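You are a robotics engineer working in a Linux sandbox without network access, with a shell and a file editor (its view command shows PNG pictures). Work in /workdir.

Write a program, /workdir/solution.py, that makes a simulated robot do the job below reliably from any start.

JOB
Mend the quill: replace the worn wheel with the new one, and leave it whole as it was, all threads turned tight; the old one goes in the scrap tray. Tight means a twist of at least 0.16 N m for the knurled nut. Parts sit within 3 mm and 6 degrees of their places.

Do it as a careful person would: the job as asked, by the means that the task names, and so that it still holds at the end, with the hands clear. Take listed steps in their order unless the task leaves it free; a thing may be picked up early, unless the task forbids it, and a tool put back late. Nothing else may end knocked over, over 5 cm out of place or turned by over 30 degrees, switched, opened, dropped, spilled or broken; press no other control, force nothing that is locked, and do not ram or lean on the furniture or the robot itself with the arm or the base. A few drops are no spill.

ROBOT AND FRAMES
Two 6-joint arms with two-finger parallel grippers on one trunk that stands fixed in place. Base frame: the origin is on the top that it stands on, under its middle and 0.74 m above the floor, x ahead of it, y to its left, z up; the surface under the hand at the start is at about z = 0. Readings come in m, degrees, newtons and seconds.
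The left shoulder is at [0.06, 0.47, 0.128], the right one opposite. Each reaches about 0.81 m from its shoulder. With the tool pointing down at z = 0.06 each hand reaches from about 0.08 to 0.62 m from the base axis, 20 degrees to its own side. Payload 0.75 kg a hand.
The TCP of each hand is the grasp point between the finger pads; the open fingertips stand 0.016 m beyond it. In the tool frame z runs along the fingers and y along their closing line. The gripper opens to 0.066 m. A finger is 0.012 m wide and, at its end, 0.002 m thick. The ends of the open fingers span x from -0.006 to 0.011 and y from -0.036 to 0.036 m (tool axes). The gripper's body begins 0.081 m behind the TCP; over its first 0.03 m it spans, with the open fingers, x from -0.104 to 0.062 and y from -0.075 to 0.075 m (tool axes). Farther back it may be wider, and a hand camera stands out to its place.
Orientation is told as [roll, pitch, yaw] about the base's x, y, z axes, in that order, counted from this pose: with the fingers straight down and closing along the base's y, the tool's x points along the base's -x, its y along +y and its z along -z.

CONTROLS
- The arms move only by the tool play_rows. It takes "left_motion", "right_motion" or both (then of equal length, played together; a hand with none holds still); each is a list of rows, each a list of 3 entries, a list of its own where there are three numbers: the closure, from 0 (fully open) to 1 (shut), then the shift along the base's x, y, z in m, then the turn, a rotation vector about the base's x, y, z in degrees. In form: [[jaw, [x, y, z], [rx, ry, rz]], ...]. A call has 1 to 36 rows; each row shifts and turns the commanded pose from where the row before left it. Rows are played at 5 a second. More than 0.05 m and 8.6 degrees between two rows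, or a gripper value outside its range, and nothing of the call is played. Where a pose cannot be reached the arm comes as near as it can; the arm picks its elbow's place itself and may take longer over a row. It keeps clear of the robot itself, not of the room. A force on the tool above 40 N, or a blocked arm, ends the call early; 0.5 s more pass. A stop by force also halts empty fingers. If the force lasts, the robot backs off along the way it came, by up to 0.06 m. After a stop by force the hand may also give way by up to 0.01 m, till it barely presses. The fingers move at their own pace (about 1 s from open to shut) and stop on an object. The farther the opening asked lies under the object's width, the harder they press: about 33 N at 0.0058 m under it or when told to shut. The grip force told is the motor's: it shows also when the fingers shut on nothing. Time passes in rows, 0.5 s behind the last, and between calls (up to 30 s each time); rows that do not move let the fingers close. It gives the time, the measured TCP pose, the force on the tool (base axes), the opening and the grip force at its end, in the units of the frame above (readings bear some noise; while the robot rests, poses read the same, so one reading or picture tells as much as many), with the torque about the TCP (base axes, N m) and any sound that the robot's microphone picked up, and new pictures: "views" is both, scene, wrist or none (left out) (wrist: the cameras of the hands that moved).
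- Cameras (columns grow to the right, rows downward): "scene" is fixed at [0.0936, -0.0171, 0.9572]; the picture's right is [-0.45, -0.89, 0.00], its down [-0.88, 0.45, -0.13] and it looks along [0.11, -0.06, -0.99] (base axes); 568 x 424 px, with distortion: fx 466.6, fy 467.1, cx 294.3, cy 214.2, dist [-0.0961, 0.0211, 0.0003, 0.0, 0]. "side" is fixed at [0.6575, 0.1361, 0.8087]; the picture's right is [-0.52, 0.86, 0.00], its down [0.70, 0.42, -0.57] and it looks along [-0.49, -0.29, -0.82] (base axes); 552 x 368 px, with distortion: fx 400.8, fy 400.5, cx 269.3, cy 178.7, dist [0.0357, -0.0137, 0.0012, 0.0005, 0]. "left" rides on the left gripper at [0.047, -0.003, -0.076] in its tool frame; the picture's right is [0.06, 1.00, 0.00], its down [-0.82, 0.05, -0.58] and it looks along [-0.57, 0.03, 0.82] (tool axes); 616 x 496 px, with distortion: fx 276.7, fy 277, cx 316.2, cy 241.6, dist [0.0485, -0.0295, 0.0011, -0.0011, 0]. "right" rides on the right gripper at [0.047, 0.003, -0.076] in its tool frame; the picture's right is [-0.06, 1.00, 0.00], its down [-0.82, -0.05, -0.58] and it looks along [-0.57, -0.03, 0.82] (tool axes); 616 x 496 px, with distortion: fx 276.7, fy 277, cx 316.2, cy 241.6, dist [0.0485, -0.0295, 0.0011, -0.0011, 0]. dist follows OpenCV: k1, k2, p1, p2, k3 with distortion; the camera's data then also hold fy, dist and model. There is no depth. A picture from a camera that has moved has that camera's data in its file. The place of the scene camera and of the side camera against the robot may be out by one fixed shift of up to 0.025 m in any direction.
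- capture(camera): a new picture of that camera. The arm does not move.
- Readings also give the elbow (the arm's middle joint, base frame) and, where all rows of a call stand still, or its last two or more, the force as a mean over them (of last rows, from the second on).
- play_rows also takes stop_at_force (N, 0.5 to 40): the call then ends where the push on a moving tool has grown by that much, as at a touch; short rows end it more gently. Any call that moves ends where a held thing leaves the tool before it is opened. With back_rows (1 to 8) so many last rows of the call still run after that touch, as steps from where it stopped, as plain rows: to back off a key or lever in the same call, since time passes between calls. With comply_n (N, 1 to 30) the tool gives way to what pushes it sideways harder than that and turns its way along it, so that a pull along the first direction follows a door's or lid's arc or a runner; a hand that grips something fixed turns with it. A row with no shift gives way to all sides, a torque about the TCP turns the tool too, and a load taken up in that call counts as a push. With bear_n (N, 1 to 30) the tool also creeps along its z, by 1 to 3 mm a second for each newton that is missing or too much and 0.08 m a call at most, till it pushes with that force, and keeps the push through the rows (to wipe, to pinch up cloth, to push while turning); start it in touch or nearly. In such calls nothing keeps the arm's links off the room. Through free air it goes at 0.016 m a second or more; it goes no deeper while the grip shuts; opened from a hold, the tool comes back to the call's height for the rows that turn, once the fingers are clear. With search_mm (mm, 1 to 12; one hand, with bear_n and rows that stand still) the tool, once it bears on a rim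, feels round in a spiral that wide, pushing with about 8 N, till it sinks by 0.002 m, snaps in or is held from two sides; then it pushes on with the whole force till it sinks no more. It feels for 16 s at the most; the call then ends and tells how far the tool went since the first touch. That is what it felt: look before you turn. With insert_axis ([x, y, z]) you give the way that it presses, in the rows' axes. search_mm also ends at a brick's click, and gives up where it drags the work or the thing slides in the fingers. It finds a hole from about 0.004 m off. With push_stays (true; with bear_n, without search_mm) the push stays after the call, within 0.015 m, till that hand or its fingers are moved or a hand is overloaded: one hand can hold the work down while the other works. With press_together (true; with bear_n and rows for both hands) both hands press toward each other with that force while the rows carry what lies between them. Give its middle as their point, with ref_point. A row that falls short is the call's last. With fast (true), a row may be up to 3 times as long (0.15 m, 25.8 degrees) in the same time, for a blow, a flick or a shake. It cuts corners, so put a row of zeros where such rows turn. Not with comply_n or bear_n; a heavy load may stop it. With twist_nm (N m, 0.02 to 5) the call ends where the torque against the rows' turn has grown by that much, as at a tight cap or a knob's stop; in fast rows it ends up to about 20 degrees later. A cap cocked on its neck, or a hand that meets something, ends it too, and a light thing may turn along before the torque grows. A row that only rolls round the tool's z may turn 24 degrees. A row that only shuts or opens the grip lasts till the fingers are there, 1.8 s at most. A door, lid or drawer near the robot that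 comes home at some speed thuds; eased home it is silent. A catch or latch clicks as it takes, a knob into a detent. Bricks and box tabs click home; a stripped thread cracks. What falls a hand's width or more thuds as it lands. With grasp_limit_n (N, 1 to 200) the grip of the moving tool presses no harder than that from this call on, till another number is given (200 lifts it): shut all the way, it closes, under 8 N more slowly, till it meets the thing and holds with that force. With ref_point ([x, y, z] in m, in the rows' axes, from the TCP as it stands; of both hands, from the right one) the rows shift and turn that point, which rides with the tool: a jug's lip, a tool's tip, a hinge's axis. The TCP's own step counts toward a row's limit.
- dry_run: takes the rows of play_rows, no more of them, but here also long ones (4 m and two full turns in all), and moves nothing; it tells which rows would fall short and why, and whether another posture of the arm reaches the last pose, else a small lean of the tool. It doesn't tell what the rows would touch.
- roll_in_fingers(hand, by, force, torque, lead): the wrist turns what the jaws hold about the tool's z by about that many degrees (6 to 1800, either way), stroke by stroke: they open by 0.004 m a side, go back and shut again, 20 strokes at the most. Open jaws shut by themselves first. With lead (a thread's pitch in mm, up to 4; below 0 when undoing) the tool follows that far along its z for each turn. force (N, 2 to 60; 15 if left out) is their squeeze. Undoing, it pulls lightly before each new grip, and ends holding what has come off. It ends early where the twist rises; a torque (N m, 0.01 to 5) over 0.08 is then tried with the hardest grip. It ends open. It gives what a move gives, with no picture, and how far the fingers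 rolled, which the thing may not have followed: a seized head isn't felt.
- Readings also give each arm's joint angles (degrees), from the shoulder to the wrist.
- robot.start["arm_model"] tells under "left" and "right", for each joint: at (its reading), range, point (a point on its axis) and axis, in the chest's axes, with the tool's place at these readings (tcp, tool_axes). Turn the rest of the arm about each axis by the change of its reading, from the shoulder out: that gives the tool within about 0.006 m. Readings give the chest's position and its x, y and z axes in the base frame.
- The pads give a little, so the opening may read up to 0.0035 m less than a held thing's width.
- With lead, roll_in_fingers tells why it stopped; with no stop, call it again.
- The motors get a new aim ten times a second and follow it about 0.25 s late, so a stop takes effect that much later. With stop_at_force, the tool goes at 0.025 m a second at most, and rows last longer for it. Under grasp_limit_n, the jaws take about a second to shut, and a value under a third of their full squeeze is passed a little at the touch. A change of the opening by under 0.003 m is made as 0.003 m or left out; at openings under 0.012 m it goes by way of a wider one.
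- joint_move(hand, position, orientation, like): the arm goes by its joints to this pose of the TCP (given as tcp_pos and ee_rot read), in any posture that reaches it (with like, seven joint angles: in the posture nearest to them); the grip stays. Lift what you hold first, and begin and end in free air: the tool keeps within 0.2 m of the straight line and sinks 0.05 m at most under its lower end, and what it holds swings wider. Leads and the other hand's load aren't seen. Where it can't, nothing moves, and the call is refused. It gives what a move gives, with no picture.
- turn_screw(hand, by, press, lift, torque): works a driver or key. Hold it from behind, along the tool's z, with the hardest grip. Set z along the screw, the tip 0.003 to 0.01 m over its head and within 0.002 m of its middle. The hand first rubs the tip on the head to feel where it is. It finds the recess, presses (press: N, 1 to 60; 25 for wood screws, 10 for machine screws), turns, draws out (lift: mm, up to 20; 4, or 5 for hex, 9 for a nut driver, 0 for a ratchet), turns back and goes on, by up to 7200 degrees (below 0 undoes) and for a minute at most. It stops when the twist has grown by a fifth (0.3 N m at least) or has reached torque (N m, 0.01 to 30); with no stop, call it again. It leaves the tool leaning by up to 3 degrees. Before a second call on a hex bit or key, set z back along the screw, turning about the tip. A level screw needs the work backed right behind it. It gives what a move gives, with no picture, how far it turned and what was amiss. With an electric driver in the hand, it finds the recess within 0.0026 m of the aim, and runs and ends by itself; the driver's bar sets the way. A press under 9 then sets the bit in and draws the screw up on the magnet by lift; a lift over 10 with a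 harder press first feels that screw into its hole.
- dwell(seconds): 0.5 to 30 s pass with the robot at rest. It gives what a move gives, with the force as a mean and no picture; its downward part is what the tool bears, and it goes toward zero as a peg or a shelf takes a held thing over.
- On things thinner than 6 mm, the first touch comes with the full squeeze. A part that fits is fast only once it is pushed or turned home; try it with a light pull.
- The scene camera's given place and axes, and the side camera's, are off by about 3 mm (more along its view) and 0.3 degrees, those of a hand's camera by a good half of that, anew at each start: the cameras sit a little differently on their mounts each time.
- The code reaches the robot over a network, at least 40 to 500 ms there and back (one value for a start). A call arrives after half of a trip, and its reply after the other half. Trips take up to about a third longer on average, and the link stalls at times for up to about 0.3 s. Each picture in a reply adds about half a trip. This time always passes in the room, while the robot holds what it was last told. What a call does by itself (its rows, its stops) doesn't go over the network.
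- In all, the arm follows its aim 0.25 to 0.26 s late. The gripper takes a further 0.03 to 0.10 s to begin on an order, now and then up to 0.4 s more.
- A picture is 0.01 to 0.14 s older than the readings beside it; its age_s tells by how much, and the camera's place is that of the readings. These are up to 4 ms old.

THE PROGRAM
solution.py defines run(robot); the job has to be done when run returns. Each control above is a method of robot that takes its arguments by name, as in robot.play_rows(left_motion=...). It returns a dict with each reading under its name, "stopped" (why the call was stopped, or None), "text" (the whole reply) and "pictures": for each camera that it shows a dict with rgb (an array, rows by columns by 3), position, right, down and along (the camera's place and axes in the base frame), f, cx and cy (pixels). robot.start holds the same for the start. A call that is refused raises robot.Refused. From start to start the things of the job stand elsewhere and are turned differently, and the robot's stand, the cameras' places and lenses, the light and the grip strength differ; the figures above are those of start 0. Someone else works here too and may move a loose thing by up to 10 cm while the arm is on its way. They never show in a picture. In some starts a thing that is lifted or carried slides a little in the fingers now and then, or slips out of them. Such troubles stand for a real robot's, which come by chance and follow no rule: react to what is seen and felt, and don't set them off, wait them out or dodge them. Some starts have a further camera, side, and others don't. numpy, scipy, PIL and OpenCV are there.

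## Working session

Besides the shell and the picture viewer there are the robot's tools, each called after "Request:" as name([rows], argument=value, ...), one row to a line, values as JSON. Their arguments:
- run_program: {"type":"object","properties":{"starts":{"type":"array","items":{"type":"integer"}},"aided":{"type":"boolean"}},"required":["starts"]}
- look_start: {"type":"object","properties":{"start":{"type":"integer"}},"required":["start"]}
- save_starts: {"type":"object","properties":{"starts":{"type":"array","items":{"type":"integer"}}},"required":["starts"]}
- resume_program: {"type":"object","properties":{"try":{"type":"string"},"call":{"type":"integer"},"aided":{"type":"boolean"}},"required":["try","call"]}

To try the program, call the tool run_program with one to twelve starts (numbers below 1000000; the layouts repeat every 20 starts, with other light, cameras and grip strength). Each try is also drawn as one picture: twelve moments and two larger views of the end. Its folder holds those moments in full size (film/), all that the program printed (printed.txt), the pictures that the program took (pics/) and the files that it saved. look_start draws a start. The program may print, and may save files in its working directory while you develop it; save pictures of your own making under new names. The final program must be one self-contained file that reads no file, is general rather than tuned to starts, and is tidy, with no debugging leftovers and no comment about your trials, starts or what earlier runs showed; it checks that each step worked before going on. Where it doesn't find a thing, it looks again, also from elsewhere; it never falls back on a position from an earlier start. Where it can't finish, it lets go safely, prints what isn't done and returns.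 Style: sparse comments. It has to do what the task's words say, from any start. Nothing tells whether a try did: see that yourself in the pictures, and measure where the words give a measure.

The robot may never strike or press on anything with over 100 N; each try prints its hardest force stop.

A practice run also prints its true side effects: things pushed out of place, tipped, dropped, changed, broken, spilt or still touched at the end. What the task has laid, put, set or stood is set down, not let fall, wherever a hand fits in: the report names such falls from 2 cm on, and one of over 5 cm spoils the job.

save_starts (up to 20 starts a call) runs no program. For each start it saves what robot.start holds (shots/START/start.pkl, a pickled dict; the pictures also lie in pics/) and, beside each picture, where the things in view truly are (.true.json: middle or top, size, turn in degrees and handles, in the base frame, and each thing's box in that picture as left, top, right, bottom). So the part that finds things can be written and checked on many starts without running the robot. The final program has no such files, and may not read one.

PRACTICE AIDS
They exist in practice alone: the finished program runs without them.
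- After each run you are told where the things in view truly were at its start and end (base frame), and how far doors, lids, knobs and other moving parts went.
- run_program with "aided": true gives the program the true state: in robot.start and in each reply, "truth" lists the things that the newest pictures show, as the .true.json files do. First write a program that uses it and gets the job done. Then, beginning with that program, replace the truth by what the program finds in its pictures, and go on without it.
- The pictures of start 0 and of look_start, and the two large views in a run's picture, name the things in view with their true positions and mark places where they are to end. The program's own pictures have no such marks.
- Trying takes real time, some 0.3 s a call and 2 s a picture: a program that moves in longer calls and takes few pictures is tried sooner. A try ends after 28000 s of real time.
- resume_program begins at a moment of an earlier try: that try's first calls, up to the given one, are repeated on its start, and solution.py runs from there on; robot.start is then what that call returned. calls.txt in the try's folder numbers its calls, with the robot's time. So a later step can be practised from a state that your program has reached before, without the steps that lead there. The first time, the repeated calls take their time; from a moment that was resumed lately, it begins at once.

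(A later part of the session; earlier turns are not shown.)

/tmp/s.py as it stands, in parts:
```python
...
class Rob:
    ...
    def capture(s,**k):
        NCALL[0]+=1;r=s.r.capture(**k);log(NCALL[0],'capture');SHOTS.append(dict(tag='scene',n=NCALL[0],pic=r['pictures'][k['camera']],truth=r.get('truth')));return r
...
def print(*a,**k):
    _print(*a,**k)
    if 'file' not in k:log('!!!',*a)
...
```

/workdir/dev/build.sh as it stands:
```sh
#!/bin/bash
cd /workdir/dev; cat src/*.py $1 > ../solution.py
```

Request:
run_program(starts=[114,115,116,117,118,119,120,121,122,123,124,125])

```text
start 114: the program ran to its end; ended at 772 s after 445 calls; force stops 0; side effects: none; picture: runs/046_start114/film.png
truly, at the start (base frame, m): new wheel middle [0.297, 0.291, 0.016], turned -51.0 degrees; wheel flange middle [0.265, 0.1, 0.113], turned -90.0 degrees; knurled nut middle [0.265, 0.1, 0.126], turned -90.0 degrees; worn wheel middle [0.265, 0.1, 0.092], turned -90.0 degrees; scrap tray top [0.401, -0.159, 0.004], turned -66.0 degrees; scrap tray middle [0.401, -0.159, 0.013], turned -66.0 degrees; leaflet middle [0.557, 0.215, 0.133], turned -78.0 degrees
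truly, at the end (base frame, m): new wheel middle [0.265, 0.1, 0.092], turned -138.0 degrees; wheel flange middle [0.265, 0.1, 0.113], turned -85.0 degrees; knurled nut middle [0.265, 0.1, 0.126], turned 178.0 degrees; worn wheel middle [0.399, -0.155, 0.02], turned -136.0 degrees; scrap tray top [0.405, -0.156, 0.004], turned -65.0 degrees; dust mask middle [0.62, 0.59, 0.032], turned -65.0 degrees; tape measure middle [0.64, -0.37, 0.033], turned -120.0 degrees; leaflet middle [0.557, 0.215, 0.133], turned -78.0 degrees; scrap tray middle [0.405, -0.156, 0.013], turned -65.0 degrees
Trying again: the new wheel could not be made out
The quill is mended and the worn wheel is in the scrap tray.

start 115: the program ran to its end; ended at 564 s after 449 calls; force stops 0; side effects: none; picture: runs/046_start115/film.png
truly, at the start (base frame, m): new wheel middle [0.301, 0.252, 0.016], turned 101.0 degrees; wheel flange middle [0.315, 0.05, 0.113], turned -90.0 degrees; knurled nut middle [0.315, 0.05, 0.126], turned -90.0 degrees; worn wheel middle [0.315, 0.05, 0.092], turned -90.0 degrees; scrap tray top [0.264, -0.22, 0.004], turned -58.0 degrees; scrap tray middle [0.264, -0.22, 0.013], turned -58.0 degrees; leaflet middle [0.604, 0.154, 0.133], turned -104.0 degrees
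truly, at the end (base frame, m): new wheel middle [0.315, 0.05, 0.092], turned 85.0 degrees; wheel flange middle [0.315, 0.05, 0.113], turned -95.0 degrees; knurled nut middle [0.315, 0.05, 0.126], turned 172.0 degrees; worn wheel middle [0.264, -0.222, 0.02], turned -106.0 degrees; scrap tray top [0.265, -0.219, 0.004], turned -58.0 degrees; dust mask middle [0.67, 0.54, 0.032], turned -65.0 degrees; tape measure middle [0.69, -0.42, 0.033], turned -120.0 degrees; scrap tray middle [0.265, -0.219, 0.013], turned -58.0 degrees; leaflet middle [0.604, 0.154, 0.133], turned -104.0 degrees
The quill is mended and the worn wheel is in the scrap tray.

start 116: the program ran to its end; ended at 571 s after 412 calls; force stops 0; side effects: none; picture: runs/046_start116/film.png
truly, at the start (base frame, m): new wheel middle [0.197, 0.289, 0.016], turned -94.0 degrees; wheel flange middle [0.265, 0.1, 0.113], turned -90.0 degrees; knurled nut middle [0.265, 0.1, 0.126], turned -90.0 degrees; worn wheel middle [0.265, 0.1, 0.092], turned -90.0 degrees; scrap tray top [0.231, -0.121, 0.004], turned -119.0 degrees; leaflet middle [0.525, 0.239, 0.133], turned -103.0 degrees
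truly, at the end (base frame, m): new wheel middle [0.265, 0.1, 0.092], turned -101.0 degrees; wheel flange middle [0.265, 0.1, 0.113], turned -89.0 degrees; knurled nut middle [0.265, 0.1, 0.126], turned -168.0 degrees; worn wheel middle [0.234, -0.122, 0.02], turned -27.0 degrees; scrap tray top [0.231, -0.12, 0.004], turned -119.0 degrees; dust mask middle [0.62, 0.59, 0.032], turned -65.0 degrees; leaflet middle [0.525, 0.239, 0.133], turned -103.0 degrees; tape measure middle [0.64, -0.37, 0.033], turned -120.0 degrees
The quill is mended and the worn wheel is in the scrap tray.

start 117: the program ran to its end; ended at 917 s after 562 calls; force stops 0; side effects: none; picture: runs/046_start117/film.png
truly, at the start (base frame, m): new wheel middle [0.407, 0.365, 0.016], turned -35.0 degrees; wheel flange middle [0.315, 0.1, 0.113], turned -90.0 degrees; knurled nut middle [0.315, 0.1, 0.126], turned -90.0 degrees; worn wheel middle [0.315, 0.1, 0.092], turned -90.0 degrees; scrap tray top [0.256, -0.169, 0.004], turned -101.0 degrees; leaflet middle [0.616, 0.068, 0.133], turned -76.0 degrees; scrap tray middle [0.256, -0.169, 0.013], turned -101.0 degrees
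truly, at the end (base frame, m): new wheel middle [0.315, 0.1, 0.092], turned -74.0 degrees; wheel flange middle [0.315, 0.1, 0.113], turned -91.0 degrees; knurled nut middle [0.315, 0.1, 0.126], turned -28.0 degrees; worn wheel middle [0.256, -0.166, 0.02], turned -165.0 degrees; scrap tray top [0.257, -0.167, 0.004], turned -101.0 degrees; dust mask middle [0.67, 0.59, 0.032], turned -65.0 degrees; tape measure middle [0.69, -0.37, 0.033], turned -120.0 degrees; scrap tray middle [0.257, -0.167, 0.013], turned -101.0 degrees
Trying again: the nut slipped out of the fingers
The quill is mended and the worn wheel is in the scrap tray.

start 118: the program ran to its end; ended at 577 s after 415 calls; force stops 0; side effects: none; picture: runs/046_start118/film.png
truly, at the start (base frame, m): new wheel middle [0.367, 0.088, 0.016], turned -54.0 degrees; wheel flange middle [0.265, 0.1, 0.113], turned -90.0 degrees; knurled nut middle [0.265, 0.1, 0.126], turned -90.0 degrees; worn wheel middle [0.265, 0.1, 0.092], turned -90.0 degrees; scrap tray top [0.16, -0.055, 0.004], turned -104.0 degrees; scrap tray middle [0.16, -0.055, 0.013], turned -104.0 degrees; leaflet middle [0.524, 0.13, 0.133], turned -91.0 degrees
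truly, at the end (base frame, m): new wheel middle [0.265, 0.1, 0.092], turned -114.0 degrees; wheel flange middle [0.265, 0.1, 0.113], turned -90.0 degrees; knurled nut middle [0.265, 0.1, 0.126], turned 173.0 degrees; worn wheel middle [0.17, -0.058, 0.02], turned 1.0 degrees; scrap tray top [0.16, -0.054, 0.004], turned -104.0 degrees; dust mask middle [0.62, 0.59, 0.032], turned -65.0 degrees; tape measure middle [0.64, -0.37, 0.033], turned -120.0 degrees; leaflet middle [0.524, 0.13, 0.133], turned -91.0 degrees; torch middle [0.63, -0.78, 0.022], turned -78.0 degrees
The quill is mended and the worn wheel is in the scrap tray.

start 119: the program ran to its end; ended at 988 s after 621 calls; force stops 0; side effects: none; picture: runs/046_start119/film.png
truly, at the start (base frame, m): new wheel middle [0.432, 0.016, 0.016], turned -14.0 degrees; wheel flange middle [0.315, 0.0, 0.113], turned -90.0 degrees; knurled nut middle [0.315, 0.0, 0.126], turned -90.0 degrees; worn wheel middle [0.315, 0.0, 0.092], turned -90.0 degrees; scrap tray top [0.273, -0.288, 0.004], turned -124.0 degrees; scrap tray middle [0.273, -0.288, 0.013], turned -124.0 degrees; leaflet middle [0.6, -0.123, 0.133], turned -90.0 degrees
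truly, at the end (base frame, m): new wheel middle [0.315, 0.0, 0.092], turned -3.0 degrees; wheel flange middle [0.315, 0.0, 0.113], turned -98.0 degrees; knurled nut middle [0.315, 0.0, 0.126], turned -171.0 degrees; worn wheel middle [0.272, -0.29, 0.02], turned -124.0 degrees; scrap tray top [0.275, -0.286, 0.004], turned -124.0 degrees; scrap tray middle [0.275, -0.286, 0.013], turned -124.0 degrees; dust mask middle [0.67, 0.49, 0.032], turned -65.0 degrees; tape measure middle [0.69, -0.47, 0.033], turned -120.0 degrees
Trying again: the flange slipped out of the fingers
Trying again: the fingers missed the flange
Trying again: the fingers missed the flange
Trying again: the new wheel slipped out of the fingers
The quill is mended and the worn wheel is in the scrap tray.

start 120: the program ran to its end; ended at 537 s after 433 calls; force stops 0; side effects: none; picture: runs/046_start120/film.png
truly, at the start (base frame, m): new wheel middle [0.254, 0.09, 0.016], turned -34.0 degrees; wheel flange middle [0.265, -0.05, 0.113], turned -90.0 degrees; knurled nut middle [0.265, -0.05, 0.126], turned -90.0 degrees; worn wheel middle [0.265, -0.05, 0.092], turned -90.0 degrees; scrap tray top [0.228, -0.232, 0.004], turned -60.0 degrees; scrap tray middle [0.228, -0.232, 0.013], turned -60.0 degrees; dust mask middle [0.62, 0.44, 0.032], turned -65.0 degrees; leaflet middle [0.558, -0.137, 0.133], turned -103.0 degrees
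truly, at the end (base frame, m): new wheel middle [0.265, -0.05, 0.092], turned -61.0 degrees; wheel flange middle [0.265, -0.05, 0.113], turned -90.0 degrees; knurled nut middle [0.265, -0.05, 0.126], turned -180.0 degrees; worn wheel middle [0.23, -0.237, 0.02], turned -100.0 degrees; scrap tray top [0.229, -0.232, 0.004], turned -60.0 degrees; dust mask middle [0.62, 0.44, 0.032], turned -65.0 degrees; tape measure middle [0.64, -0.52, 0.033], turned -120.0 degrees; scrap tray middle [0.229, -0.232, 0.013], turned -60.0 degrees; leaflet middle [0.558, -0.137, 0.133], turned -103.0 degrees
The quill is mended and the worn wheel is in the scrap tray.

start 121: the program ran to its end; ended at 576 s after 469 calls; force stops 0; side effects: none; picture: runs/046_start121/film.png
truly, at the start (base frame, m): new wheel middle [0.397, 0.139, 0.016], turned 11.0 degrees; wheel flange middle [0.265, 0.1, 0.113], turned -90.0 degrees; knurled nut middle [0.265, 0.1, 0.126], turned -90.0 degrees; worn wheel middle [0.265, 0.1, 0.092], turned -90.0 degrees; scrap tray top [0.337, -0.171, 0.004], turned -100.0 degrees; scrap tray middle [0.337, -0.171, 0.013], turned -100.0 degrees; leaflet middle [0.59, 0.011, 0.133], turned -97.0 degrees
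truly, at the end (base frame, m): new wheel middle [0.265, 0.1, 0.092], turned 32.0 degrees; wheel flange middle [0.265, 0.1, 0.113], turned -90.0 degrees; knurled nut middle [0.265, 0.1, 0.126], turned -171.0 degrees; worn wheel middle [0.338, -0.169, 0.02], turned -163.0 degrees; scrap tray top [0.339, -0.169, 0.004], turned -100.0 degrees; dust mask middle [0.62, 0.59, 0.032], turned -65.0 degrees; tape measure middle [0.64, -0.37, 0.033], turned -120.0 degrees; scrap tray middle [0.339, -0.169, 0.013], turned -100.0 degrees; torch middle [0.63, -0.78, 0.022], turned -78.0 degrees
The quill is mended and the worn wheel is in the scrap tray.

start 122: the program ran to its end; ended at 677 s after 443 calls; force stops 0; side effects: none; picture: runs/046_start122/film.png
truly, at the start (base frame, m): new wheel middle [0.298, 0.144, 0.016], turned -136.0 degrees; wheel flange middle [0.315, 0.05, 0.113], turned -90.0 degrees; knurled nut middle [0.315, 0.05, 0.126], turned -90.0 degrees; worn wheel middle [0.315, 0.05, 0.092], turned -90.0 degrees; scrap tray top [0.291, -0.139, 0.004], turned -87.0 degrees; scrap tray middle [0.291, -0.139, 0.013], turned -87.0 degrees; leaflet middle [0.547, -0.008, 0.133], turned -80.0 degrees
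truly, at the end (base frame, m): new wheel middle [0.315, 0.05, 0.092], turned 80.0 degrees; wheel flange middle [0.315, 0.05, 0.113], turned -90.0 degrees; knurled nut middle [0.315, 0.05, 0.126], turned 180.0 degrees; worn wheel middle [0.288, -0.142, 0.02], turned -139.0 degrees; scrap tray top [0.292, -0.138, 0.004], turned -87.0 degrees; dust mask middle [0.67, 0.54, 0.032], turned -65.0 degrees; tape measure middle [0.69, -0.42, 0.033], turned -120.0 degrees; scrap tray middle [0.292, -0.138, 0.013], turned -87.0 degrees
The quill is mended and the worn wheel is in the scrap tray.

start 123: the program ran to its end; ended at 729 s after 440 calls; force stops 0; side effects: none; picture: runs/046_start123/film.png
truly, at the start (base frame, m): new wheel middle [0.381, 0.127, 0.016], turned -167.0 degrees; wheel flange middle [0.265, 0.05, 0.113], turned -90.0 degrees; knurled nut middle [0.265, 0.05, 0.126], turned -90.0 degrees; worn wheel middle [0.265, 0.05, 0.092], turned -90.0 degrees; scrap tray top [0.3, -0.25, 0.004], turned -105.0 degrees; scrap tray middle [0.3, -0.25, 0.013], turned -105.0 degrees; leaflet middle [0.567, 0.132, 0.133], turned -83.0 degrees
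truly, at the end (base frame, m): new wheel middle [0.265, 0.05, 0.092], turned 176.0 degrees; wheel flange middle [0.265, 0.05, 0.113], turned -87.0 degrees; knurled nut middle [0.265, 0.05, 0.126], turned -178.0 degrees; worn wheel middle [0.302, -0.252, 0.02], turned -146.0 degrees; scrap tray top [0.302, -0.25, 0.004], turned -105.0 degrees; dust mask middle [0.62, 0.54, 0.032], turned -65.0 degrees; tape measure middle [0.64, -0.42, 0.033], turned -120.0 degrees; scrap tray middle [0.302, -0.25, 0.013], turned -105.0 degrees; leaflet middle [0.567, 0.132, 0.133], turned -83.0 degrees
The quill is mended and the worn wheel is in the scrap tray.

start 124: the program ran to its end; ended at 597 s after 456 calls; force stops 0; side effects: none; picture: runs/046_start124/film.png
truly, at the start (base frame, m): new wheel middle [0.368, 0.286, 0.016], turned 178.0 degrees; wheel flange middle [0.315, 0.05, 0.113], turned -90.0 degrees; knurled nut middle [0.315, 0.05, 0.126], turned -90.0 degrees; worn wheel middle [0.315, 0.05, 0.092], turned -90.0 degrees; scrap tray top [0.305, -0.183, 0.004], turned -126.0 degrees; scrap tray middle [0.305, -0.183, 0.013], turned -126.0 degrees; leaflet middle [0.563, -0.033, 0.133], turned -102.0 degrees
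truly, at the end (base frame, m): new wheel middle [0.315, 0.05, 0.092], turned 150.0 degrees; wheel flange middle [0.315, 0.05, 0.113], turned -91.0 degrees; knurled nut middle [0.315, 0.05, 0.126], turned 176.0 degrees; worn wheel middle [0.306, -0.183, 0.02], turned -104.0 degrees; scrap tray top [0.307, -0.18, 0.004], turned -126.0 degrees; dust mask middle [0.67, 0.54, 0.032], turned -65.0 degrees; tape measure middle [0.69, -0.42, 0.033], turned -120.0 degrees; scrap tray middle [0.307, -0.18, 0.013], turned -126.0 degrees
The quill is mended and the worn wheel is in the scrap tray.

start 125: the program ran to its end; ended at 572 s after 434 calls; force stops 0; side effects: none; picture: runs/046_start125/film.png
truly, at the start (base frame, m): new wheel middle [0.361, 0.223, 0.016], turned 133.0 degrees; wheel flange middle [0.315, 0.05, 0.113], turned -90.0 degrees; knurled nut middle [0.315, 0.05, 0.126], turned -90.0 degrees; worn wheel middle [0.315, 0.05, 0.092], turned -90.0 degrees; scrap tray top [0.233, -0.161, 0.004], turned -100.0 degrees; scrap tray middle [0.233, -0.161, 0.013], turned -100.0 degrees; leaflet middle [0.611, 0.047, 0.133], turned -96.0 degrees
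truly, at the end (base frame, m): new wheel middle [0.315, 0.05, 0.092], turned 113.0 degrees; wheel flange middle [0.315, 0.05, 0.113], turned -90.0 degrees; knurled nut middle [0.315, 0.05, 0.126], turned 165.0 degrees; worn wheel middle [0.231, -0.161, 0.02], turned -143.0 degrees; scrap tray top [0.234, -0.16, 0.004], turned -100.0 degrees; dust mask middle [0.67, 0.54, 0.032], turned -65.0 degrees; tape measure middle [0.69, -0.42, 0.033], turned -120.0 degrees; scrap tray middle [0.234, -0.16, 0.013], turned -100.0 degrees
The quill is mended and the worn wheel is in the scrap tray.
```

```bash
cd /workdir; cp solution.py dev/final_plain.py; ls runs/046_start117; tail -22 runs/046_start117/calls.txt | cut -c1-220; cat runs/046_start119/printed.txt
```

```text
calls.txt
film
film.png
pics
printed.txt
solution.py
541 874.8 s play_rows
542 875.9 s play_rows
543 877.5 s play_rows
544 886.2 s play_rows
545 887.4 s play_rows
546 888.9 s play_rows
547 892.3 s play_rows
548 893.6 s play_rows
549 895.0 s play_rows
550 896.5 s play_rows
551 897.6 s play_rows
552 898.8 s play_rows
553 899.9 s play_rows
554 901.0 s play_rows
555 902.6 s play_rows
556 904.0 s play_rows
557 904.5 s dry_run
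558 905.6 s play_rows
559 910.7 s play_rows
560 911.9 s play_rows
561 912.6 s dry_run
562 917.0 s play_rows
Trying again: the flange slipped out of the fingers
Trying again: the fingers missed the flange
Trying again: the fingers missed the flange
Trying again: the new wheel slipped out of the fingers
The quill is mended and the worn wheel is in the scrap tray.
```

View /workdir/runs/046_start119/film.png

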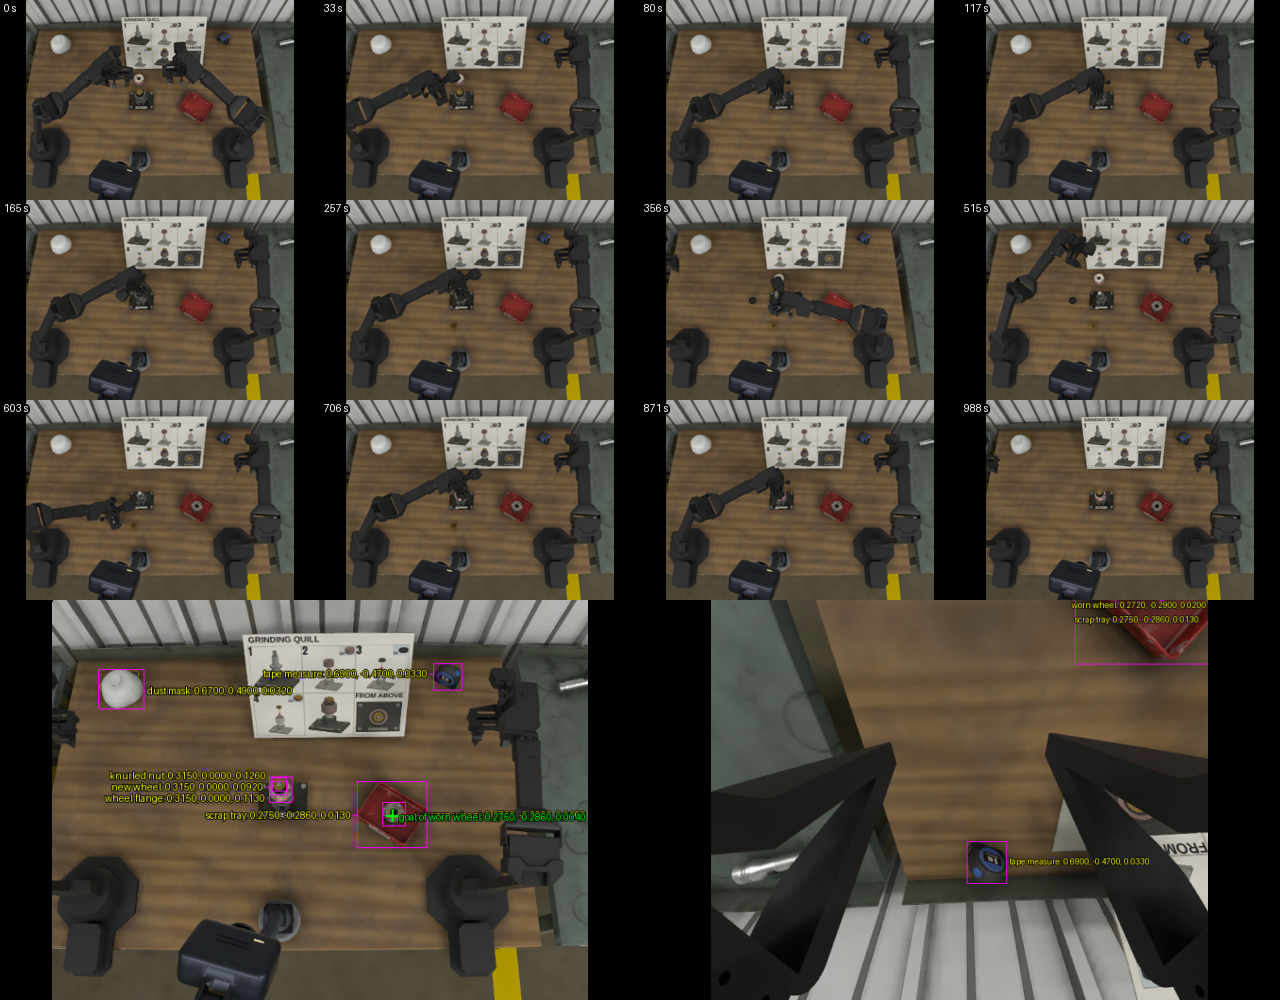

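View /workdir/runs/046_start117/film.png

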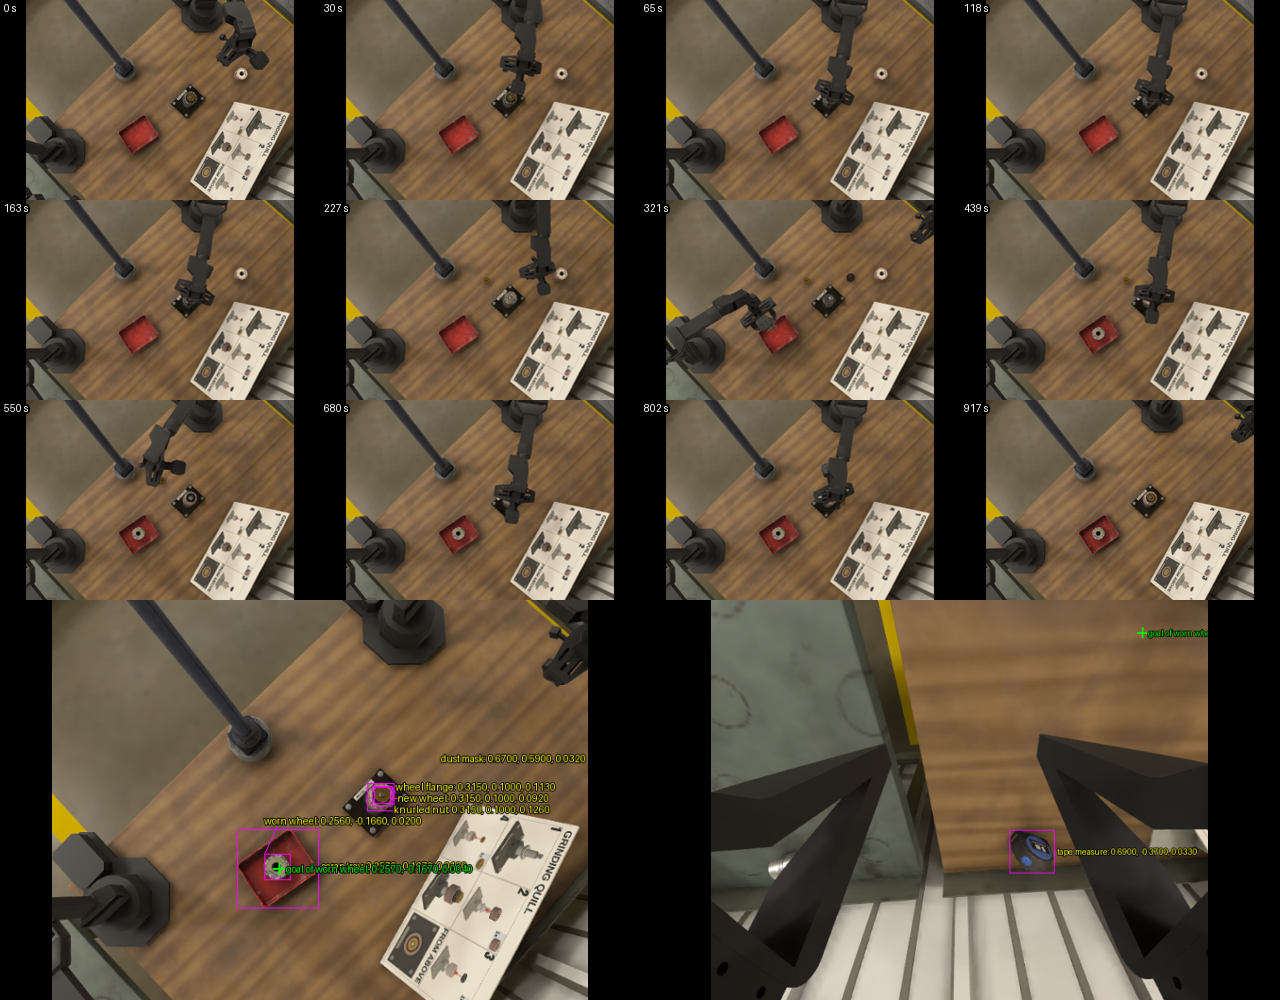

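```bash
cd /workdir && for r in 117 119 121; do echo == $r; tail -17 runs/046_start$r/calls.txt | tr '\n' ';'; echo; done
cat > solution.py <<'E'
import numpy as np
from scipy.spatial.transform import Rotation
def run(robot):
    r=robot.start
    s=min(('left','right'),key=lambda s:r[s+'_opening'])
    print(s,'opening',r[s+'_opening'],'grip',r[s+'_finger_force'],'Tz',r[s+'_wrist_torque'][2])
    ax=Rotation.from_euler('xyz',r[s+'_ee_rot'],degrees=True).as_matrix()[:,2]
    out=[]
    for k in range(22):
        r=robot.play_rows(**{s+'_motion':[[1.0,[0,0,0],(ax*4).tolist()]]})
        out.append('%.0f:%.2f'%(r[s+'_joint angles'][6],r[s+'_wrist_torque'][2]))
    print(' '.join(out))
    r=robot.capture(camera=s)
    print([(t['name'],t.get('tilt')) for t in r.get('truth',[]) if 'centre' in t])
E
```

```text
== 117
546 888.9 s play_rows;547 892.3 s play_rows;548 893.6 s play_rows;549 895.0 s play_rows;550 896.5 s play_rows;551 897.6 s play_rows;552 898.8 s play_rows;553 899.9 s play_rows;554 901.0 s play_rows;555 902.6 s play_rows;556 904.0 s play_rows;557 904.5 s dry_run;558 905.6 s play_rows;559 910.7 s play_rows;560 911.9 s play_rows;561 912.6 s dry_run;562 917.0 s play_rows;
== 119
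605 959.9 s play_rows;606 961.2 s play_rows;607 962.7 s play_rows;608 964.1 s play_rows;609 965.3 s play_rows;610 967.0 s play_rows;611 968.2 s play_rows;612 969.5 s play_rows;613 970.7 s play_rows;614 971.9 s play_rows;615 973.5 s play_rows;616 974.9 s play_rows;617 975.3 s dry_run;618 980.3 s play_rows;619 981.5 s play_rows;620 982.4 s dry_run;621 987.4 s play_rows;
== 121
453 554.4 s play_rows;454 555.6 s play_rows;455 558.5 s play_rows;456 559.2 s play_rows;457 560.4 s play_rows;458 561.1 s play_rows;459 561.9 s play_rows;460 562.7 s play_rows;461 563.5 s play_rows;462 564.6 s play_rows;463 565.6 s play_rows;464 565.7 s dry_run;465 566.5 s play_rows;466 571.2 s play_rows;467 572.0 s play_rows;468 572.2 s dry_run;469 576.0 s play_rows;
```

Request:
resume_program(try="046_start117", call=554, aided=true)

```text
start 117: the program ran to its end; ended at 927 s after 23 calls; force stops 0; side effects: qw nut is still touched; picture: runs/047_start117/film.png
truly, at the start (base frame, m): new wheel middle [0.407, 0.365, 0.016], turned -35.0 degrees; wheel flange middle [0.315, 0.1, 0.113], turned -90.0 degrees; knurled nut middle [0.315, 0.1, 0.126], turned -90.0 degrees; worn wheel middle [0.315, 0.1, 0.092], turned -90.0 degrees; scrap tray top [0.256, -0.169, 0.004], turned -101.0 degrees; leaflet middle [0.616, 0.068, 0.133], turned -76.0 degrees; scrap tray middle [0.256, -0.169, 0.013], turned -101.0 degrees
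truly, at the end (base frame, m): new wheel middle [0.315, 0.1, 0.092], turned -74.0 degrees; wheel flange middle [0.315, 0.1, 0.113], turned -91.0 degrees; knurled nut middle [0.315, 0.1, 0.126], turned -9.0 degrees; worn wheel middle [0.256, -0.166, 0.02], turned -165.0 degrees; scrap tray top [0.257, -0.167, 0.004], turned -101.0 degrees; leaflet middle [0.616, 0.068, 0.133], turned -76.0 degrees; scrap tray middle [0.257, -0.167, 0.013], turned -101.0 degrees; tape measure middle [0.69, -0.37, 0.033], turned -120.0 degrees
left opening 0.0309 grip 33.1 Tz 0.32
154:-0.31 158:-0.29 162:-0.34 167:-0.28 171:-0.15 174:-0.16 175:-0.16 175:-0.14 175:-0.17 175:-0.15 175:-0.15 175:-0.07 175:-0.16 175:-0.17 175:-0.11 175:-0.10 175:-0.19 175:-0.18 175:-0.12 175:-0.12 175:-0.18 175:-0.17
[('new wheel', 0), ('wheel flange', 0), ('knurled nut', 0), ('worn wheel', 0), ('leaflet', 0), ('scrap tray', 0), ('tape measure', 1)]
```

```bash
cd /workdir && sed -i 's/range(22)/range(12)/' solution.py
```

```text
(no output)
```

Request:
resume_program(try="046_start119", call=614, aided=true)

```text
start 119: the program ran to its end; ended at 987 s after 13 calls; force stops 0; side effects: qw nut is still touched; picture: runs/048_start119/film.png
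truly, at the start (base frame, m): new wheel middle [0.432, 0.016, 0.016], turned -14.0 degrees; wheel flange middle [0.315, 0.0, 0.113], turned -90.0 degrees; knurled nut middle [0.315, 0.0, 0.126], turned -90.0 degrees; worn wheel middle [0.315, 0.0, 0.092], turned -90.0 degrees; scrap tray top [0.273, -0.288, 0.004], turned -124.0 degrees; scrap tray middle [0.273, -0.288, 0.013], turned -124.0 degrees; leaflet middle [0.6, -0.123, 0.133], turned -90.0 degrees
truly, at the end (base frame, m): new wheel middle [0.315, 0.0, 0.092], turned -3.0 degrees; wheel flange middle [0.315, 0.0, 0.113], turned -98.0 degrees; knurled nut middle [0.315, 0.0, 0.126], turned -148.0 degrees; worn wheel middle [0.272, -0.29, 0.02], turned -124.0 degrees; scrap tray top [0.275, -0.286, 0.004], turned -124.0 degrees; leaflet middle [0.6, -0.123, 0.133], turned -90.0 degrees; scrap tray middle [0.275, -0.286, 0.013], turned -124.0 degrees; tape measure middle [0.69, -0.47, 0.033], turned -120.0 degrees
left opening 0.031 grip 33.1 Tz 0.3
154:-0.33 157:-0.25 162:-0.25 166:-0.18 170:-0.11 175:-0.08 175:-0.06 175:-0.04 175:-0.07 175:-0.01 175:-0.02 175:0.00
[('new wheel', 0), ('wheel flange', 0), ('knurled nut', 0), ('worn wheel', 0), ('leaflet', 0), ('scrap tray', 0), ('tape measure', 1)]
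```

Request:
resume_program(try="046_start121", call=461, aided=true)

```text
start 121: the program ran to its end; ended at 573 s after 13 calls; force stops 0; side effects: qw nut is still touched; picture: runs/049_start121/film.png
truly, at the start (base frame, m): new wheel middle [0.397, 0.139, 0.016], turned 11.0 degrees; wheel flange middle [0.265, 0.1, 0.113], turned -90.0 degrees; knurled nut middle [0.265, 0.1, 0.126], turned -90.0 degrees; worn wheel middle [0.265, 0.1, 0.092], turned -90.0 degrees; scrap tray top [0.337, -0.171, 0.004], turned -100.0 degrees; scrap tray middle [0.337, -0.171, 0.013], turned -100.0 degrees; leaflet middle [0.59, 0.011, 0.133], turned -97.0 degrees
truly, at the end (base frame, m): new wheel middle [0.265, 0.1, 0.092], turned 32.0 degrees; wheel flange middle [0.265, 0.1, 0.113], turned -90.0 degrees; knurled nut middle [0.265, 0.1, 0.126], turned -150.0 degrees; worn wheel middle [0.338, -0.169, 0.02], turned -163.0 degrees; scrap tray top [0.339, -0.169, 0.004], turned -100.0 degrees; scrap tray middle [0.339, -0.169, 0.013], turned -100.0 degrees; leaflet middle [0.59, 0.011, 0.133], turned -97.0 degrees; tape measure middle [0.64, -0.37, 0.033], turned -120.0 degrees; torch middle [0.63, -0.78, 0.022], turned -78.0 degrees
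left opening 0.031 grip 33.1 Tz 0.34
155:-0.27 159:-0.23 163:-0.20 168:-0.14 172:-0.13 175:-0.09 175:-0.08 175:-0.09 175:-0.05 175:-0.04 175:-0.08 175:-0.07
[('new wheel', 0), ('wheel flange', 0), ('knurled nut', 0), ('worn wheel', 0), ('scrap tray', 0), ('leaflet', 0), ('tape measure', 1), ('torch', 0)]
```

```bash
cd /workdir && dev/build.sh && cmp solution.py dev/final_plain.py && cmp solution.py runs/046_start117/solution.py && echo identical
```

```text
identical
```

Request:
run_program(starts=[126,127,128,129,130,131,132,133,134,135,136,137])

```text
start 126: the program ran to its end; ended at 615 s after 436 calls; force stops 0; side effects: none; picture: runs/050_start126/film.png
truly, at the start (base frame, m): new wheel middle [0.35, 0.365, 0.016], turned -67.0 degrees; wheel flange middle [0.315, 0.1, 0.113], turned -90.0 degrees; knurled nut middle [0.315, 0.1, 0.126], turned -90.0 degrees; worn wheel middle [0.315, 0.1, 0.092], turned -90.0 degrees; scrap tray top [0.385, -0.113, 0.004], turned -80.0 degrees; scrap tray middle [0.385, -0.113, 0.013], turned -80.0 degrees; leaflet middle [0.631, 0.055, 0.133], turned -91.0 degrees
truly, at the end (base frame, m): new wheel middle [0.315, 0.1, 0.092], turned -103.0 degrees; wheel flange middle [0.315, 0.1, 0.113], turned -90.0 degrees; knurled nut middle [0.315, 0.1, 0.126], turned 175.0 degrees; worn wheel middle [0.383, -0.11, 0.02], turned -137.0 degrees; scrap tray top [0.389, -0.11, 0.004], turned -80.0 degrees; dust mask middle [0.67, 0.59, 0.032], turned -65.0 degrees; tape measure middle [0.69, -0.37, 0.033], turned -120.0 degrees; scrap tray middle [0.389, -0.11, 0.013], turned -80.0 degrees
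The quill is mended and the worn wheel is in the scrap tray.

start 127: the program ran to its end; ended at 732 s after 519 calls; force stops 0; side effects: none; picture: runs/050_start127/film.png
truly, at the start (base frame, m): new wheel middle [0.316, 0.301, 0.016], turned -105.0 degrees; wheel flange middle [0.315, 0.05, 0.113], turned -90.0 degrees; knurled nut middle [0.315, 0.05, 0.126], turned -90.0 degrees; worn wheel middle [0.315, 0.05, 0.092], turned -90.0 degrees; scrap tray top [0.306, -0.21, 0.004], turned -71.0 degrees; scrap tray middle [0.306, -0.21, 0.013], turned -71.0 degrees; leaflet middle [0.614, -0.044, 0.133], turned -80.0 degrees
truly, at the end (base frame, m): new wheel middle [0.315, 0.05, 0.092], turned -130.0 degrees; wheel flange middle [0.315, 0.05, 0.113], turned -86.0 degrees; knurled nut middle [0.315, 0.05, 0.126], turned -104.0 degrees; worn wheel middle [0.306, -0.214, 0.02], turned -108.0 degrees; scrap tray top [0.307, -0.209, 0.004], turned -71.0 degrees; dust mask middle [0.67, 0.54, 0.032], turned -65.0 degrees; tape measure middle [0.69, -0.42, 0.033], turned -120.0 degrees; scrap tray middle [0.307, -0.209, 0.013], turned -71.0 degrees
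Trying again: the nut slipped out of the fingers
The quill is mended and the worn wheel is in the scrap tray.

start 128: the program ran to its end; ended at 578 s after 424 calls; force stops 0; side effects: none; picture: runs/050_start128/film.png
truly, at the start (base frame, m): new wheel middle [0.399, 0.175, 0.016], turned 129.0 degrees; wheel flange middle [0.265, 0.1, 0.113], turned -90.0 degrees; knurled nut middle [0.265, 0.1, 0.126], turned -90.0 degrees; worn wheel middle [0.265, 0.1, 0.092], turned -90.0 degrees; scrap tray top [0.346, -0.15, 0.004], turned -64.0 degrees; scrap tray middle [0.346, -0.15, 0.013], turned -64.0 degrees; leaflet middle [0.576, 0.024, 0.133], turned -91.0 degrees
truly, at the end (base frame, m): new wheel middle [0.265, 0.1, 0.092], turned 109.0 degrees; wheel flange middle [0.265, 0.1, 0.113], turned -90.0 degrees; knurled nut middle [0.265, 0.1, 0.126], turned -171.0 degrees; worn wheel middle [0.349, -0.149, 0.02], turned -119.0 degrees; scrap tray top [0.349, -0.147, 0.004], turned -64.0 degrees; dust mask middle [0.62, 0.59, 0.032], turned -65.0 degrees; tape measure middle [0.64, -0.37, 0.033], turned -120.0 degrees; scrap tray middle [0.349, -0.147, 0.013], turned -64.0 degrees; torch middle [0.63, -0.78, 0.022], turned -78.0 degrees
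The quill is mended and the worn wheel is in the scrap tray.

start 129: the program ran to its end; ended at 798 s after 460 calls; force stops 0; side effects: none; picture: runs/050_start129/film.png
truly, at the start (base frame, m): new wheel middle [0.291, 0.24, 0.016], turned -19.0 degrees; wheel flange middle [0.265, 0.0, 0.113], turned -90.0 degrees; knurled nut middle [0.265, 0.0, 0.126], turned -90.0 degrees; worn wheel middle [0.265, 0.0, 0.092], turned -90.0 degrees; scrap tray top [0.268, -0.289, 0.004], turned -78.0 degrees; scrap tray middle [0.268, -0.289, 0.013], turned -78.0 degrees; leaflet middle [0.533, -0.136, 0.133], turned -94.0 degrees
truly, at the end (base frame, m): new wheel middle [0.265, 0.0, 0.092], turned -41.0 degrees; wheel flange middle [0.265, 0.0, 0.113], turned -87.0 degrees; knurled nut middle [0.265, 0.0, 0.126], turned 170.0 degrees; worn wheel middle [0.268, -0.293, 0.02], turned -113.0 degrees; scrap tray top [0.269, -0.288, 0.004], turned -78.0 degrees; dust mask middle [0.62, 0.49, 0.032], turned -65.0 degrees; tape measure middle [0.64, -0.47, 0.033], turned -120.0 degrees; scrap tray middle [0.269, -0.288, 0.013], turned -78.0 degrees; leaflet middle [0.533, -0.136, 0.133], turned -94.0 degrees
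The quill is mended and the worn wheel is in the scrap tray.

start 130: the program ran to its end; ended at 703 s after 539 calls; force stops 0; side effects: none; picture: runs/050_start130/film.png
truly, at the start (base frame, m): new wheel middle [0.248, 0.239, 0.016], turned 79.0 degrees; wheel flange middle [0.265, 0.1, 0.113], turned -90.0 degrees; knurled nut middle [0.265, 0.1, 0.126], turned -90.0 degrees; worn wheel middle [0.265, 0.1, 0.092], turned -90.0 degrees; scrap tray top [0.163, -0.08, 0.004], turned -71.0 degrees; leaflet middle [0.509, 0.166, 0.133], turned -86.0 degrees
truly, at the end (base frame, m): new wheel middle [0.265, 0.1, 0.092], turned -32.0 degrees; wheel flange middle [0.265, 0.1, 0.113], turned -95.0 degrees; knurled nut middle [0.265, 0.1, 0.126], turned -172.0 degrees; worn wheel middle [0.158, -0.081, 0.02], turned -134.0 degrees; scrap tray top [0.164, -0.079, 0.004], turned -71.0 degrees; dust mask middle [0.62, 0.59, 0.032], turned -65.0 degrees; tape measure middle [0.64, -0.37, 0.033], turned -120.0 degrees; leaflet middle [0.509, 0.166, 0.133], turned -86.0 degrees
Trying again: the new wheel could not be made out
Trying again: the flange slipped out of the fingers
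The quill is mended and the worn wheel is in the scrap tray.

start 131: the program ran to its end; ended at 666 s after 418 calls; force stops 0; side effects: none; picture: runs/050_start131/film.png
truly, at the start (base frame, m): new wheel middle [0.256, 0.315, 0.016], turned -75.0 degrees; wheel flange middle [0.215, 0.1, 0.113], turned -90.0 degrees; knurled nut middle [0.215, 0.1, 0.126], turned -90.0 degrees; worn wheel middle [0.215, 0.1, 0.092], turned -90.0 degrees; scrap tray top [0.268, -0.073, 0.004], turned -59.0 degrees; leaflet middle [0.499, -0.015, 0.133], turned -92.0 degrees; tape measure middle [0.59, -0.37, 0.033], turned -120.0 degrees; dust mask middle [0.57, 0.59, 0.032], turned -65.0 degrees
truly, at the end (base frame, m): new wheel middle [0.215, 0.1, 0.092], turned -105.0 degrees; wheel flange middle [0.215, 0.1, 0.113], turned -86.0 degrees; knurled nut middle [0.215, 0.1, 0.126], turned -173.0 degrees; worn wheel middle [0.269, -0.073, 0.02], turned -122.0 degrees; scrap tray top [0.27, -0.071, 0.004], turned -59.0 degrees; dust mask middle [0.57, 0.59, 0.032], turned -65.0 degrees; tape measure middle [0.59, -0.37, 0.033], turned -120.0 degrees; torch middle [0.58, -0.78, 0.022], turned -78.0 degrees
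The quill is mended and the worn wheel is in the scrap tray.

start 132: the program ran to its end; ended at 633 s after 456 calls; force stops 0; side effects: none; picture: runs/050_start132/film.png
truly, at the start (base frame, m): new wheel middle [0.299, 0.181, 0.016], turned -28.0 degrees; wheel flange middle [0.315, 0.05, 0.113], turned -90.0 degrees; knurled nut middle [0.315, 0.05, 0.126], turned -90.0 degrees; worn wheel middle [0.315, 0.05, 0.092], turned -90.0 degrees; scrap tray top [0.232, -0.16, 0.004], turned -65.0 degrees; scrap tray middle [0.232, -0.16, 0.013], turned -65.0 degrees; leaflet middle [0.567, 0.15, 0.133], turned -73.0 degrees
truly, at the end (base frame, m): new wheel middle [0.315, 0.05, 0.092], turned -65.0 degrees; wheel flange middle [0.315, 0.05, 0.113], turned -67.0 degrees; knurled nut middle [0.315, 0.05, 0.126], turned 177.0 degrees; worn wheel middle [0.234, -0.159, 0.02], turned -109.0 degrees; scrap tray top [0.234, -0.157, 0.004], turned -65.0 degrees; dust mask middle [0.67, 0.54, 0.032], turned -65.0 degrees; tape measure middle [0.69, -0.42, 0.033], turned -120.0 degrees; leaflet middle [0.567, 0.15, 0.133], turned -73.0 degrees; scrap tray middle [0.234, -0.157, 0.013], turned -65.0 degrees
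The quill is mended and the worn wheel is in the scrap tray.

start 133: the program ran to its end; ended at 643 s after 434 calls; force stops 0; side effects: none; picture: runs/050_start133/film.png
truly, at the start (base frame, m): new wheel middle [0.246, 0.337, 0.016], turned 151.0 degrees; wheel flange middle [0.265, 0.05, 0.113], turned -90.0 degrees; knurled nut middle [0.265, 0.05, 0.126], turned -90.0 degrees; worn wheel middle [0.265, 0.05, 0.092], turned -90.0 degrees; scrap tray top [0.208, -0.172, 0.004], turned -55.0 degrees; leaflet middle [0.539, 0.069, 0.133], turned -109.0 degrees; scrap tray middle [0.208, -0.172, 0.013], turned -55.0 degrees
truly, at the end (base frame, m): new wheel middle [0.265, 0.05, 0.092], turned 123.0 degrees; wheel flange middle [0.265, 0.05, 0.113], turned -90.0 degrees; knurled nut middle [0.265, 0.05, 0.126], turned 179.0 degrees; worn wheel middle [0.209, -0.174, 0.02], turned -102.0 degrees; scrap tray top [0.209, -0.171, 0.004], turned -55.0 degrees; dust mask middle [0.62, 0.54, 0.032], turned -65.0 degrees; tape measure middle [0.64, -0.42, 0.033], turned -120.0 degrees; scrap tray middle [0.209, -0.171, 0.013], turned -55.0 degrees
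The quill is mended and the worn wheel is in the scrap tray.

start 134: the program ran to its end; ended at 660 s after 418 calls; force stops 0; side effects: none; picture: runs/050_start134/film.png
truly, at the start (base frame, m): new wheel middle [0.297, 0.291, 0.016], turned -51.0 degrees; wheel flange middle [0.265, 0.1, 0.113], turned -90.0 degrees; knurled nut middle [0.265, 0.1, 0.126], turned -90.0 degrees; worn wheel middle [0.265, 0.1, 0.092], turned -90.0 degrees; scrap tray top [0.401, -0.159, 0.004], turned -66.0 degrees; leaflet middle [0.557, 0.215, 0.133], turned -78.0 degrees; scrap tray middle [0.401, -0.159, 0.013], turned -66.0 degrees
truly, at the end (base frame, m): new wheel middle [0.265, 0.1, 0.092], turned -75.0 degrees; wheel flange middle [0.265, 0.1, 0.113], turned -85.0 degrees; knurled nut middle [0.265, 0.1, 0.126], turned 166.0 degrees; worn wheel middle [0.403, -0.159, 0.02], turned -122.0 degrees; scrap tray top [0.404, -0.155, 0.004], turned -65.0 degrees; dust mask middle [0.62, 0.59, 0.032], turned -65.0 degrees; tape measure middle [0.64, -0.37, 0.033], turned -120.0 degrees; leaflet middle [0.557, 0.215, 0.133], turned -78.0 degrees; scrap tray middle [0.404, -0.155, 0.013], turned -65.0 degrees
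The quill is mended and the worn wheel is in the scrap tray.

start 135: the program ran to its end; ended at 799 s after 516 calls; force stops 0; side effects: none; picture: runs/050_start135/film.png
truly, at the start (base frame, m): new wheel middle [0.301, 0.252, 0.016], turned 101.0 degrees; wheel flange middle [0.315, 0.05, 0.113], turned -90.0 degrees; knurled nut middle [0.315, 0.05, 0.126], turned -90.0 degrees; worn wheel middle [0.315, 0.05, 0.092], turned -90.0 degrees; scrap tray top [0.264, -0.22, 0.004], turned -58.0 degrees; scrap tray middle [0.264, -0.22, 0.013], turned -58.0 degrees; leaflet middle [0.604, 0.154, 0.133], turned -104.0 degrees
truly, at the end (base frame, m): new wheel middle [0.315, 0.05, 0.092], turned 85.0 degrees; wheel flange middle [0.315, 0.05, 0.113], turned -97.0 degrees; knurled nut middle [0.315, 0.05, 0.126], turned -82.0 degrees; worn wheel middle [0.266, -0.223, 0.02], turned -110.0 degrees; scrap tray top [0.267, -0.217, 0.004], turned -58.0 degrees; dust mask middle [0.67, 0.54, 0.032], turned -65.0 degrees; tape measure middle [0.69, -0.42, 0.033], turned -120.0 degrees; scrap tray middle [0.267, -0.217, 0.013], turned -58.0 degrees; leaflet middle [0.604, 0.154, 0.133], turned -104.0 degrees
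Trying again: the nut slipped out of the fingers
The quill is mended and the worn wheel is in the scrap tray.

start 136: the program ran to its end; ended at 604 s after 433 calls; force stops 0; side effects: none; picture: runs/050_start136/film.png
truly, at the start (base frame, m): new wheel middle [0.197, 0.289, 0.016], turned -94.0 degrees; wheel flange middle [0.265, 0.1, 0.113], turned -90.0 degrees; knurled nut middle [0.265, 0.1, 0.126], turned -90.0 degrees; worn wheel middle [0.265, 0.1, 0.092], turned -90.0 degrees; scrap tray top [0.231, -0.121, 0.004], turned -119.0 degrees; leaflet middle [0.525, 0.239, 0.133], turned -103.0 degrees
truly, at the end (base frame, m): new wheel middle [0.265, 0.1, 0.092], turned -101.0 degrees; wheel flange middle [0.265, 0.1, 0.113], turned -92.0 degrees; knurled nut middle [0.265, 0.1, 0.126], turned -172.0 degrees; worn wheel middle [0.235, -0.125, 0.02], turned -13.0 degrees; scrap tray top [0.231, -0.121, 0.004], turned -119.0 degrees; leaflet middle [0.525, 0.239, 0.133], turned -103.0 degrees; dust mask middle [0.62, 0.59, 0.032], turned -65.0 degrees; tape measure middle [0.64, -0.37, 0.033], turned -120.0 degrees; torch middle [0.63, -0.78, 0.022], turned -78.0 degrees
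The quill is mended and the worn wheel is in the scrap tray.

start 137: the program ran to its end; ended at 685 s after 427 calls; force stops 0; side effects: none; picture: runs/050_start137/film.png
truly, at the start (base frame, m): new wheel middle [0.407, 0.365, 0.016], turned -35.0 degrees; wheel flange middle [0.315, 0.1, 0.113], turned -90.0 degrees; knurled nut middle [0.315, 0.1, 0.126], turned -90.0 degrees; worn wheel middle [0.315, 0.1, 0.092], turned -90.0 degrees; scrap tray top [0.256, -0.169, 0.004], turned -101.0 degrees; leaflet middle [0.616, 0.068, 0.133], turned -76.0 degrees; scrap tray middle [0.256, -0.169, 0.013], turned -101.0 degrees
truly, at the end (base frame, m): new wheel middle [0.315, 0.1, 0.092], turned -73.0 degrees; wheel flange middle [0.315, 0.1, 0.113], turned -90.0 degrees; knurled nut middle [0.315, 0.1, 0.126], turned -178.0 degrees; worn wheel middle [0.254, -0.164, 0.02], turned -165.0 degrees; scrap tray top [0.258, -0.168, 0.004], turned -101.0 degrees; dust mask middle [0.67, 0.59, 0.032], turned -65.0 degrees; tape measure middle [0.69, -0.37, 0.033], turned -120.0 degrees; scrap tray middle [0.258, -0.168, 0.013], turned -101.0 degrees
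The quill is mended and the worn wheel is in the scrap tray.
```

```bash
cd /workdir; for r in 050_start127 050_start135 050_start130 046_start114; do echo == $r; tail -13 runs/$r/calls.txt | tr '\n' ';' | sed 's/ s play_rows//g'; echo; done; cp runs/049_start121/solution.py solution.py; cat solution.py | head -5
```

```text
== 050_start127
507 713.2;508 714.1;509 715.0;510 716.1;511 717.1;512 718.8;513 720.0;514 720.3 s dry_run;515 721.5;516 726.3;517 727.2;518 727.7 s dry_run;519 732.3;
== 050_start135
504 779.1;505 780.2;506 781.3;507 782.5;508 783.6;509 785.0;510 786.2;511 786.6 s dry_run;512 787.7;513 792.5;514 793.6;515 794.2 s dry_run;516 798.7;
== 050_start130
527 686.6;528 687.4;529 688.3;530 689.1;531 689.9;532 691.3;533 692.3;534 692.5 s dry_run;535 693.3;536 698.0;537 698.8;538 699.1 s dry_run;539 703.2;
== 046_start114
433 750.0;434 751.2;435 752.7;436 753.9;437 755.1;438 756.7;439 758.1;440 758.6 s dry_run;441 759.9;442 765.0;443 766.2;444 767.1 s dry_run;445 771.5;
import numpy as np
from scipy.spatial.transform import Rotation
def run(robot):
    r=robot.start
    s=min(('left','right'),key=lambda s:r[s+'_opening'])
```

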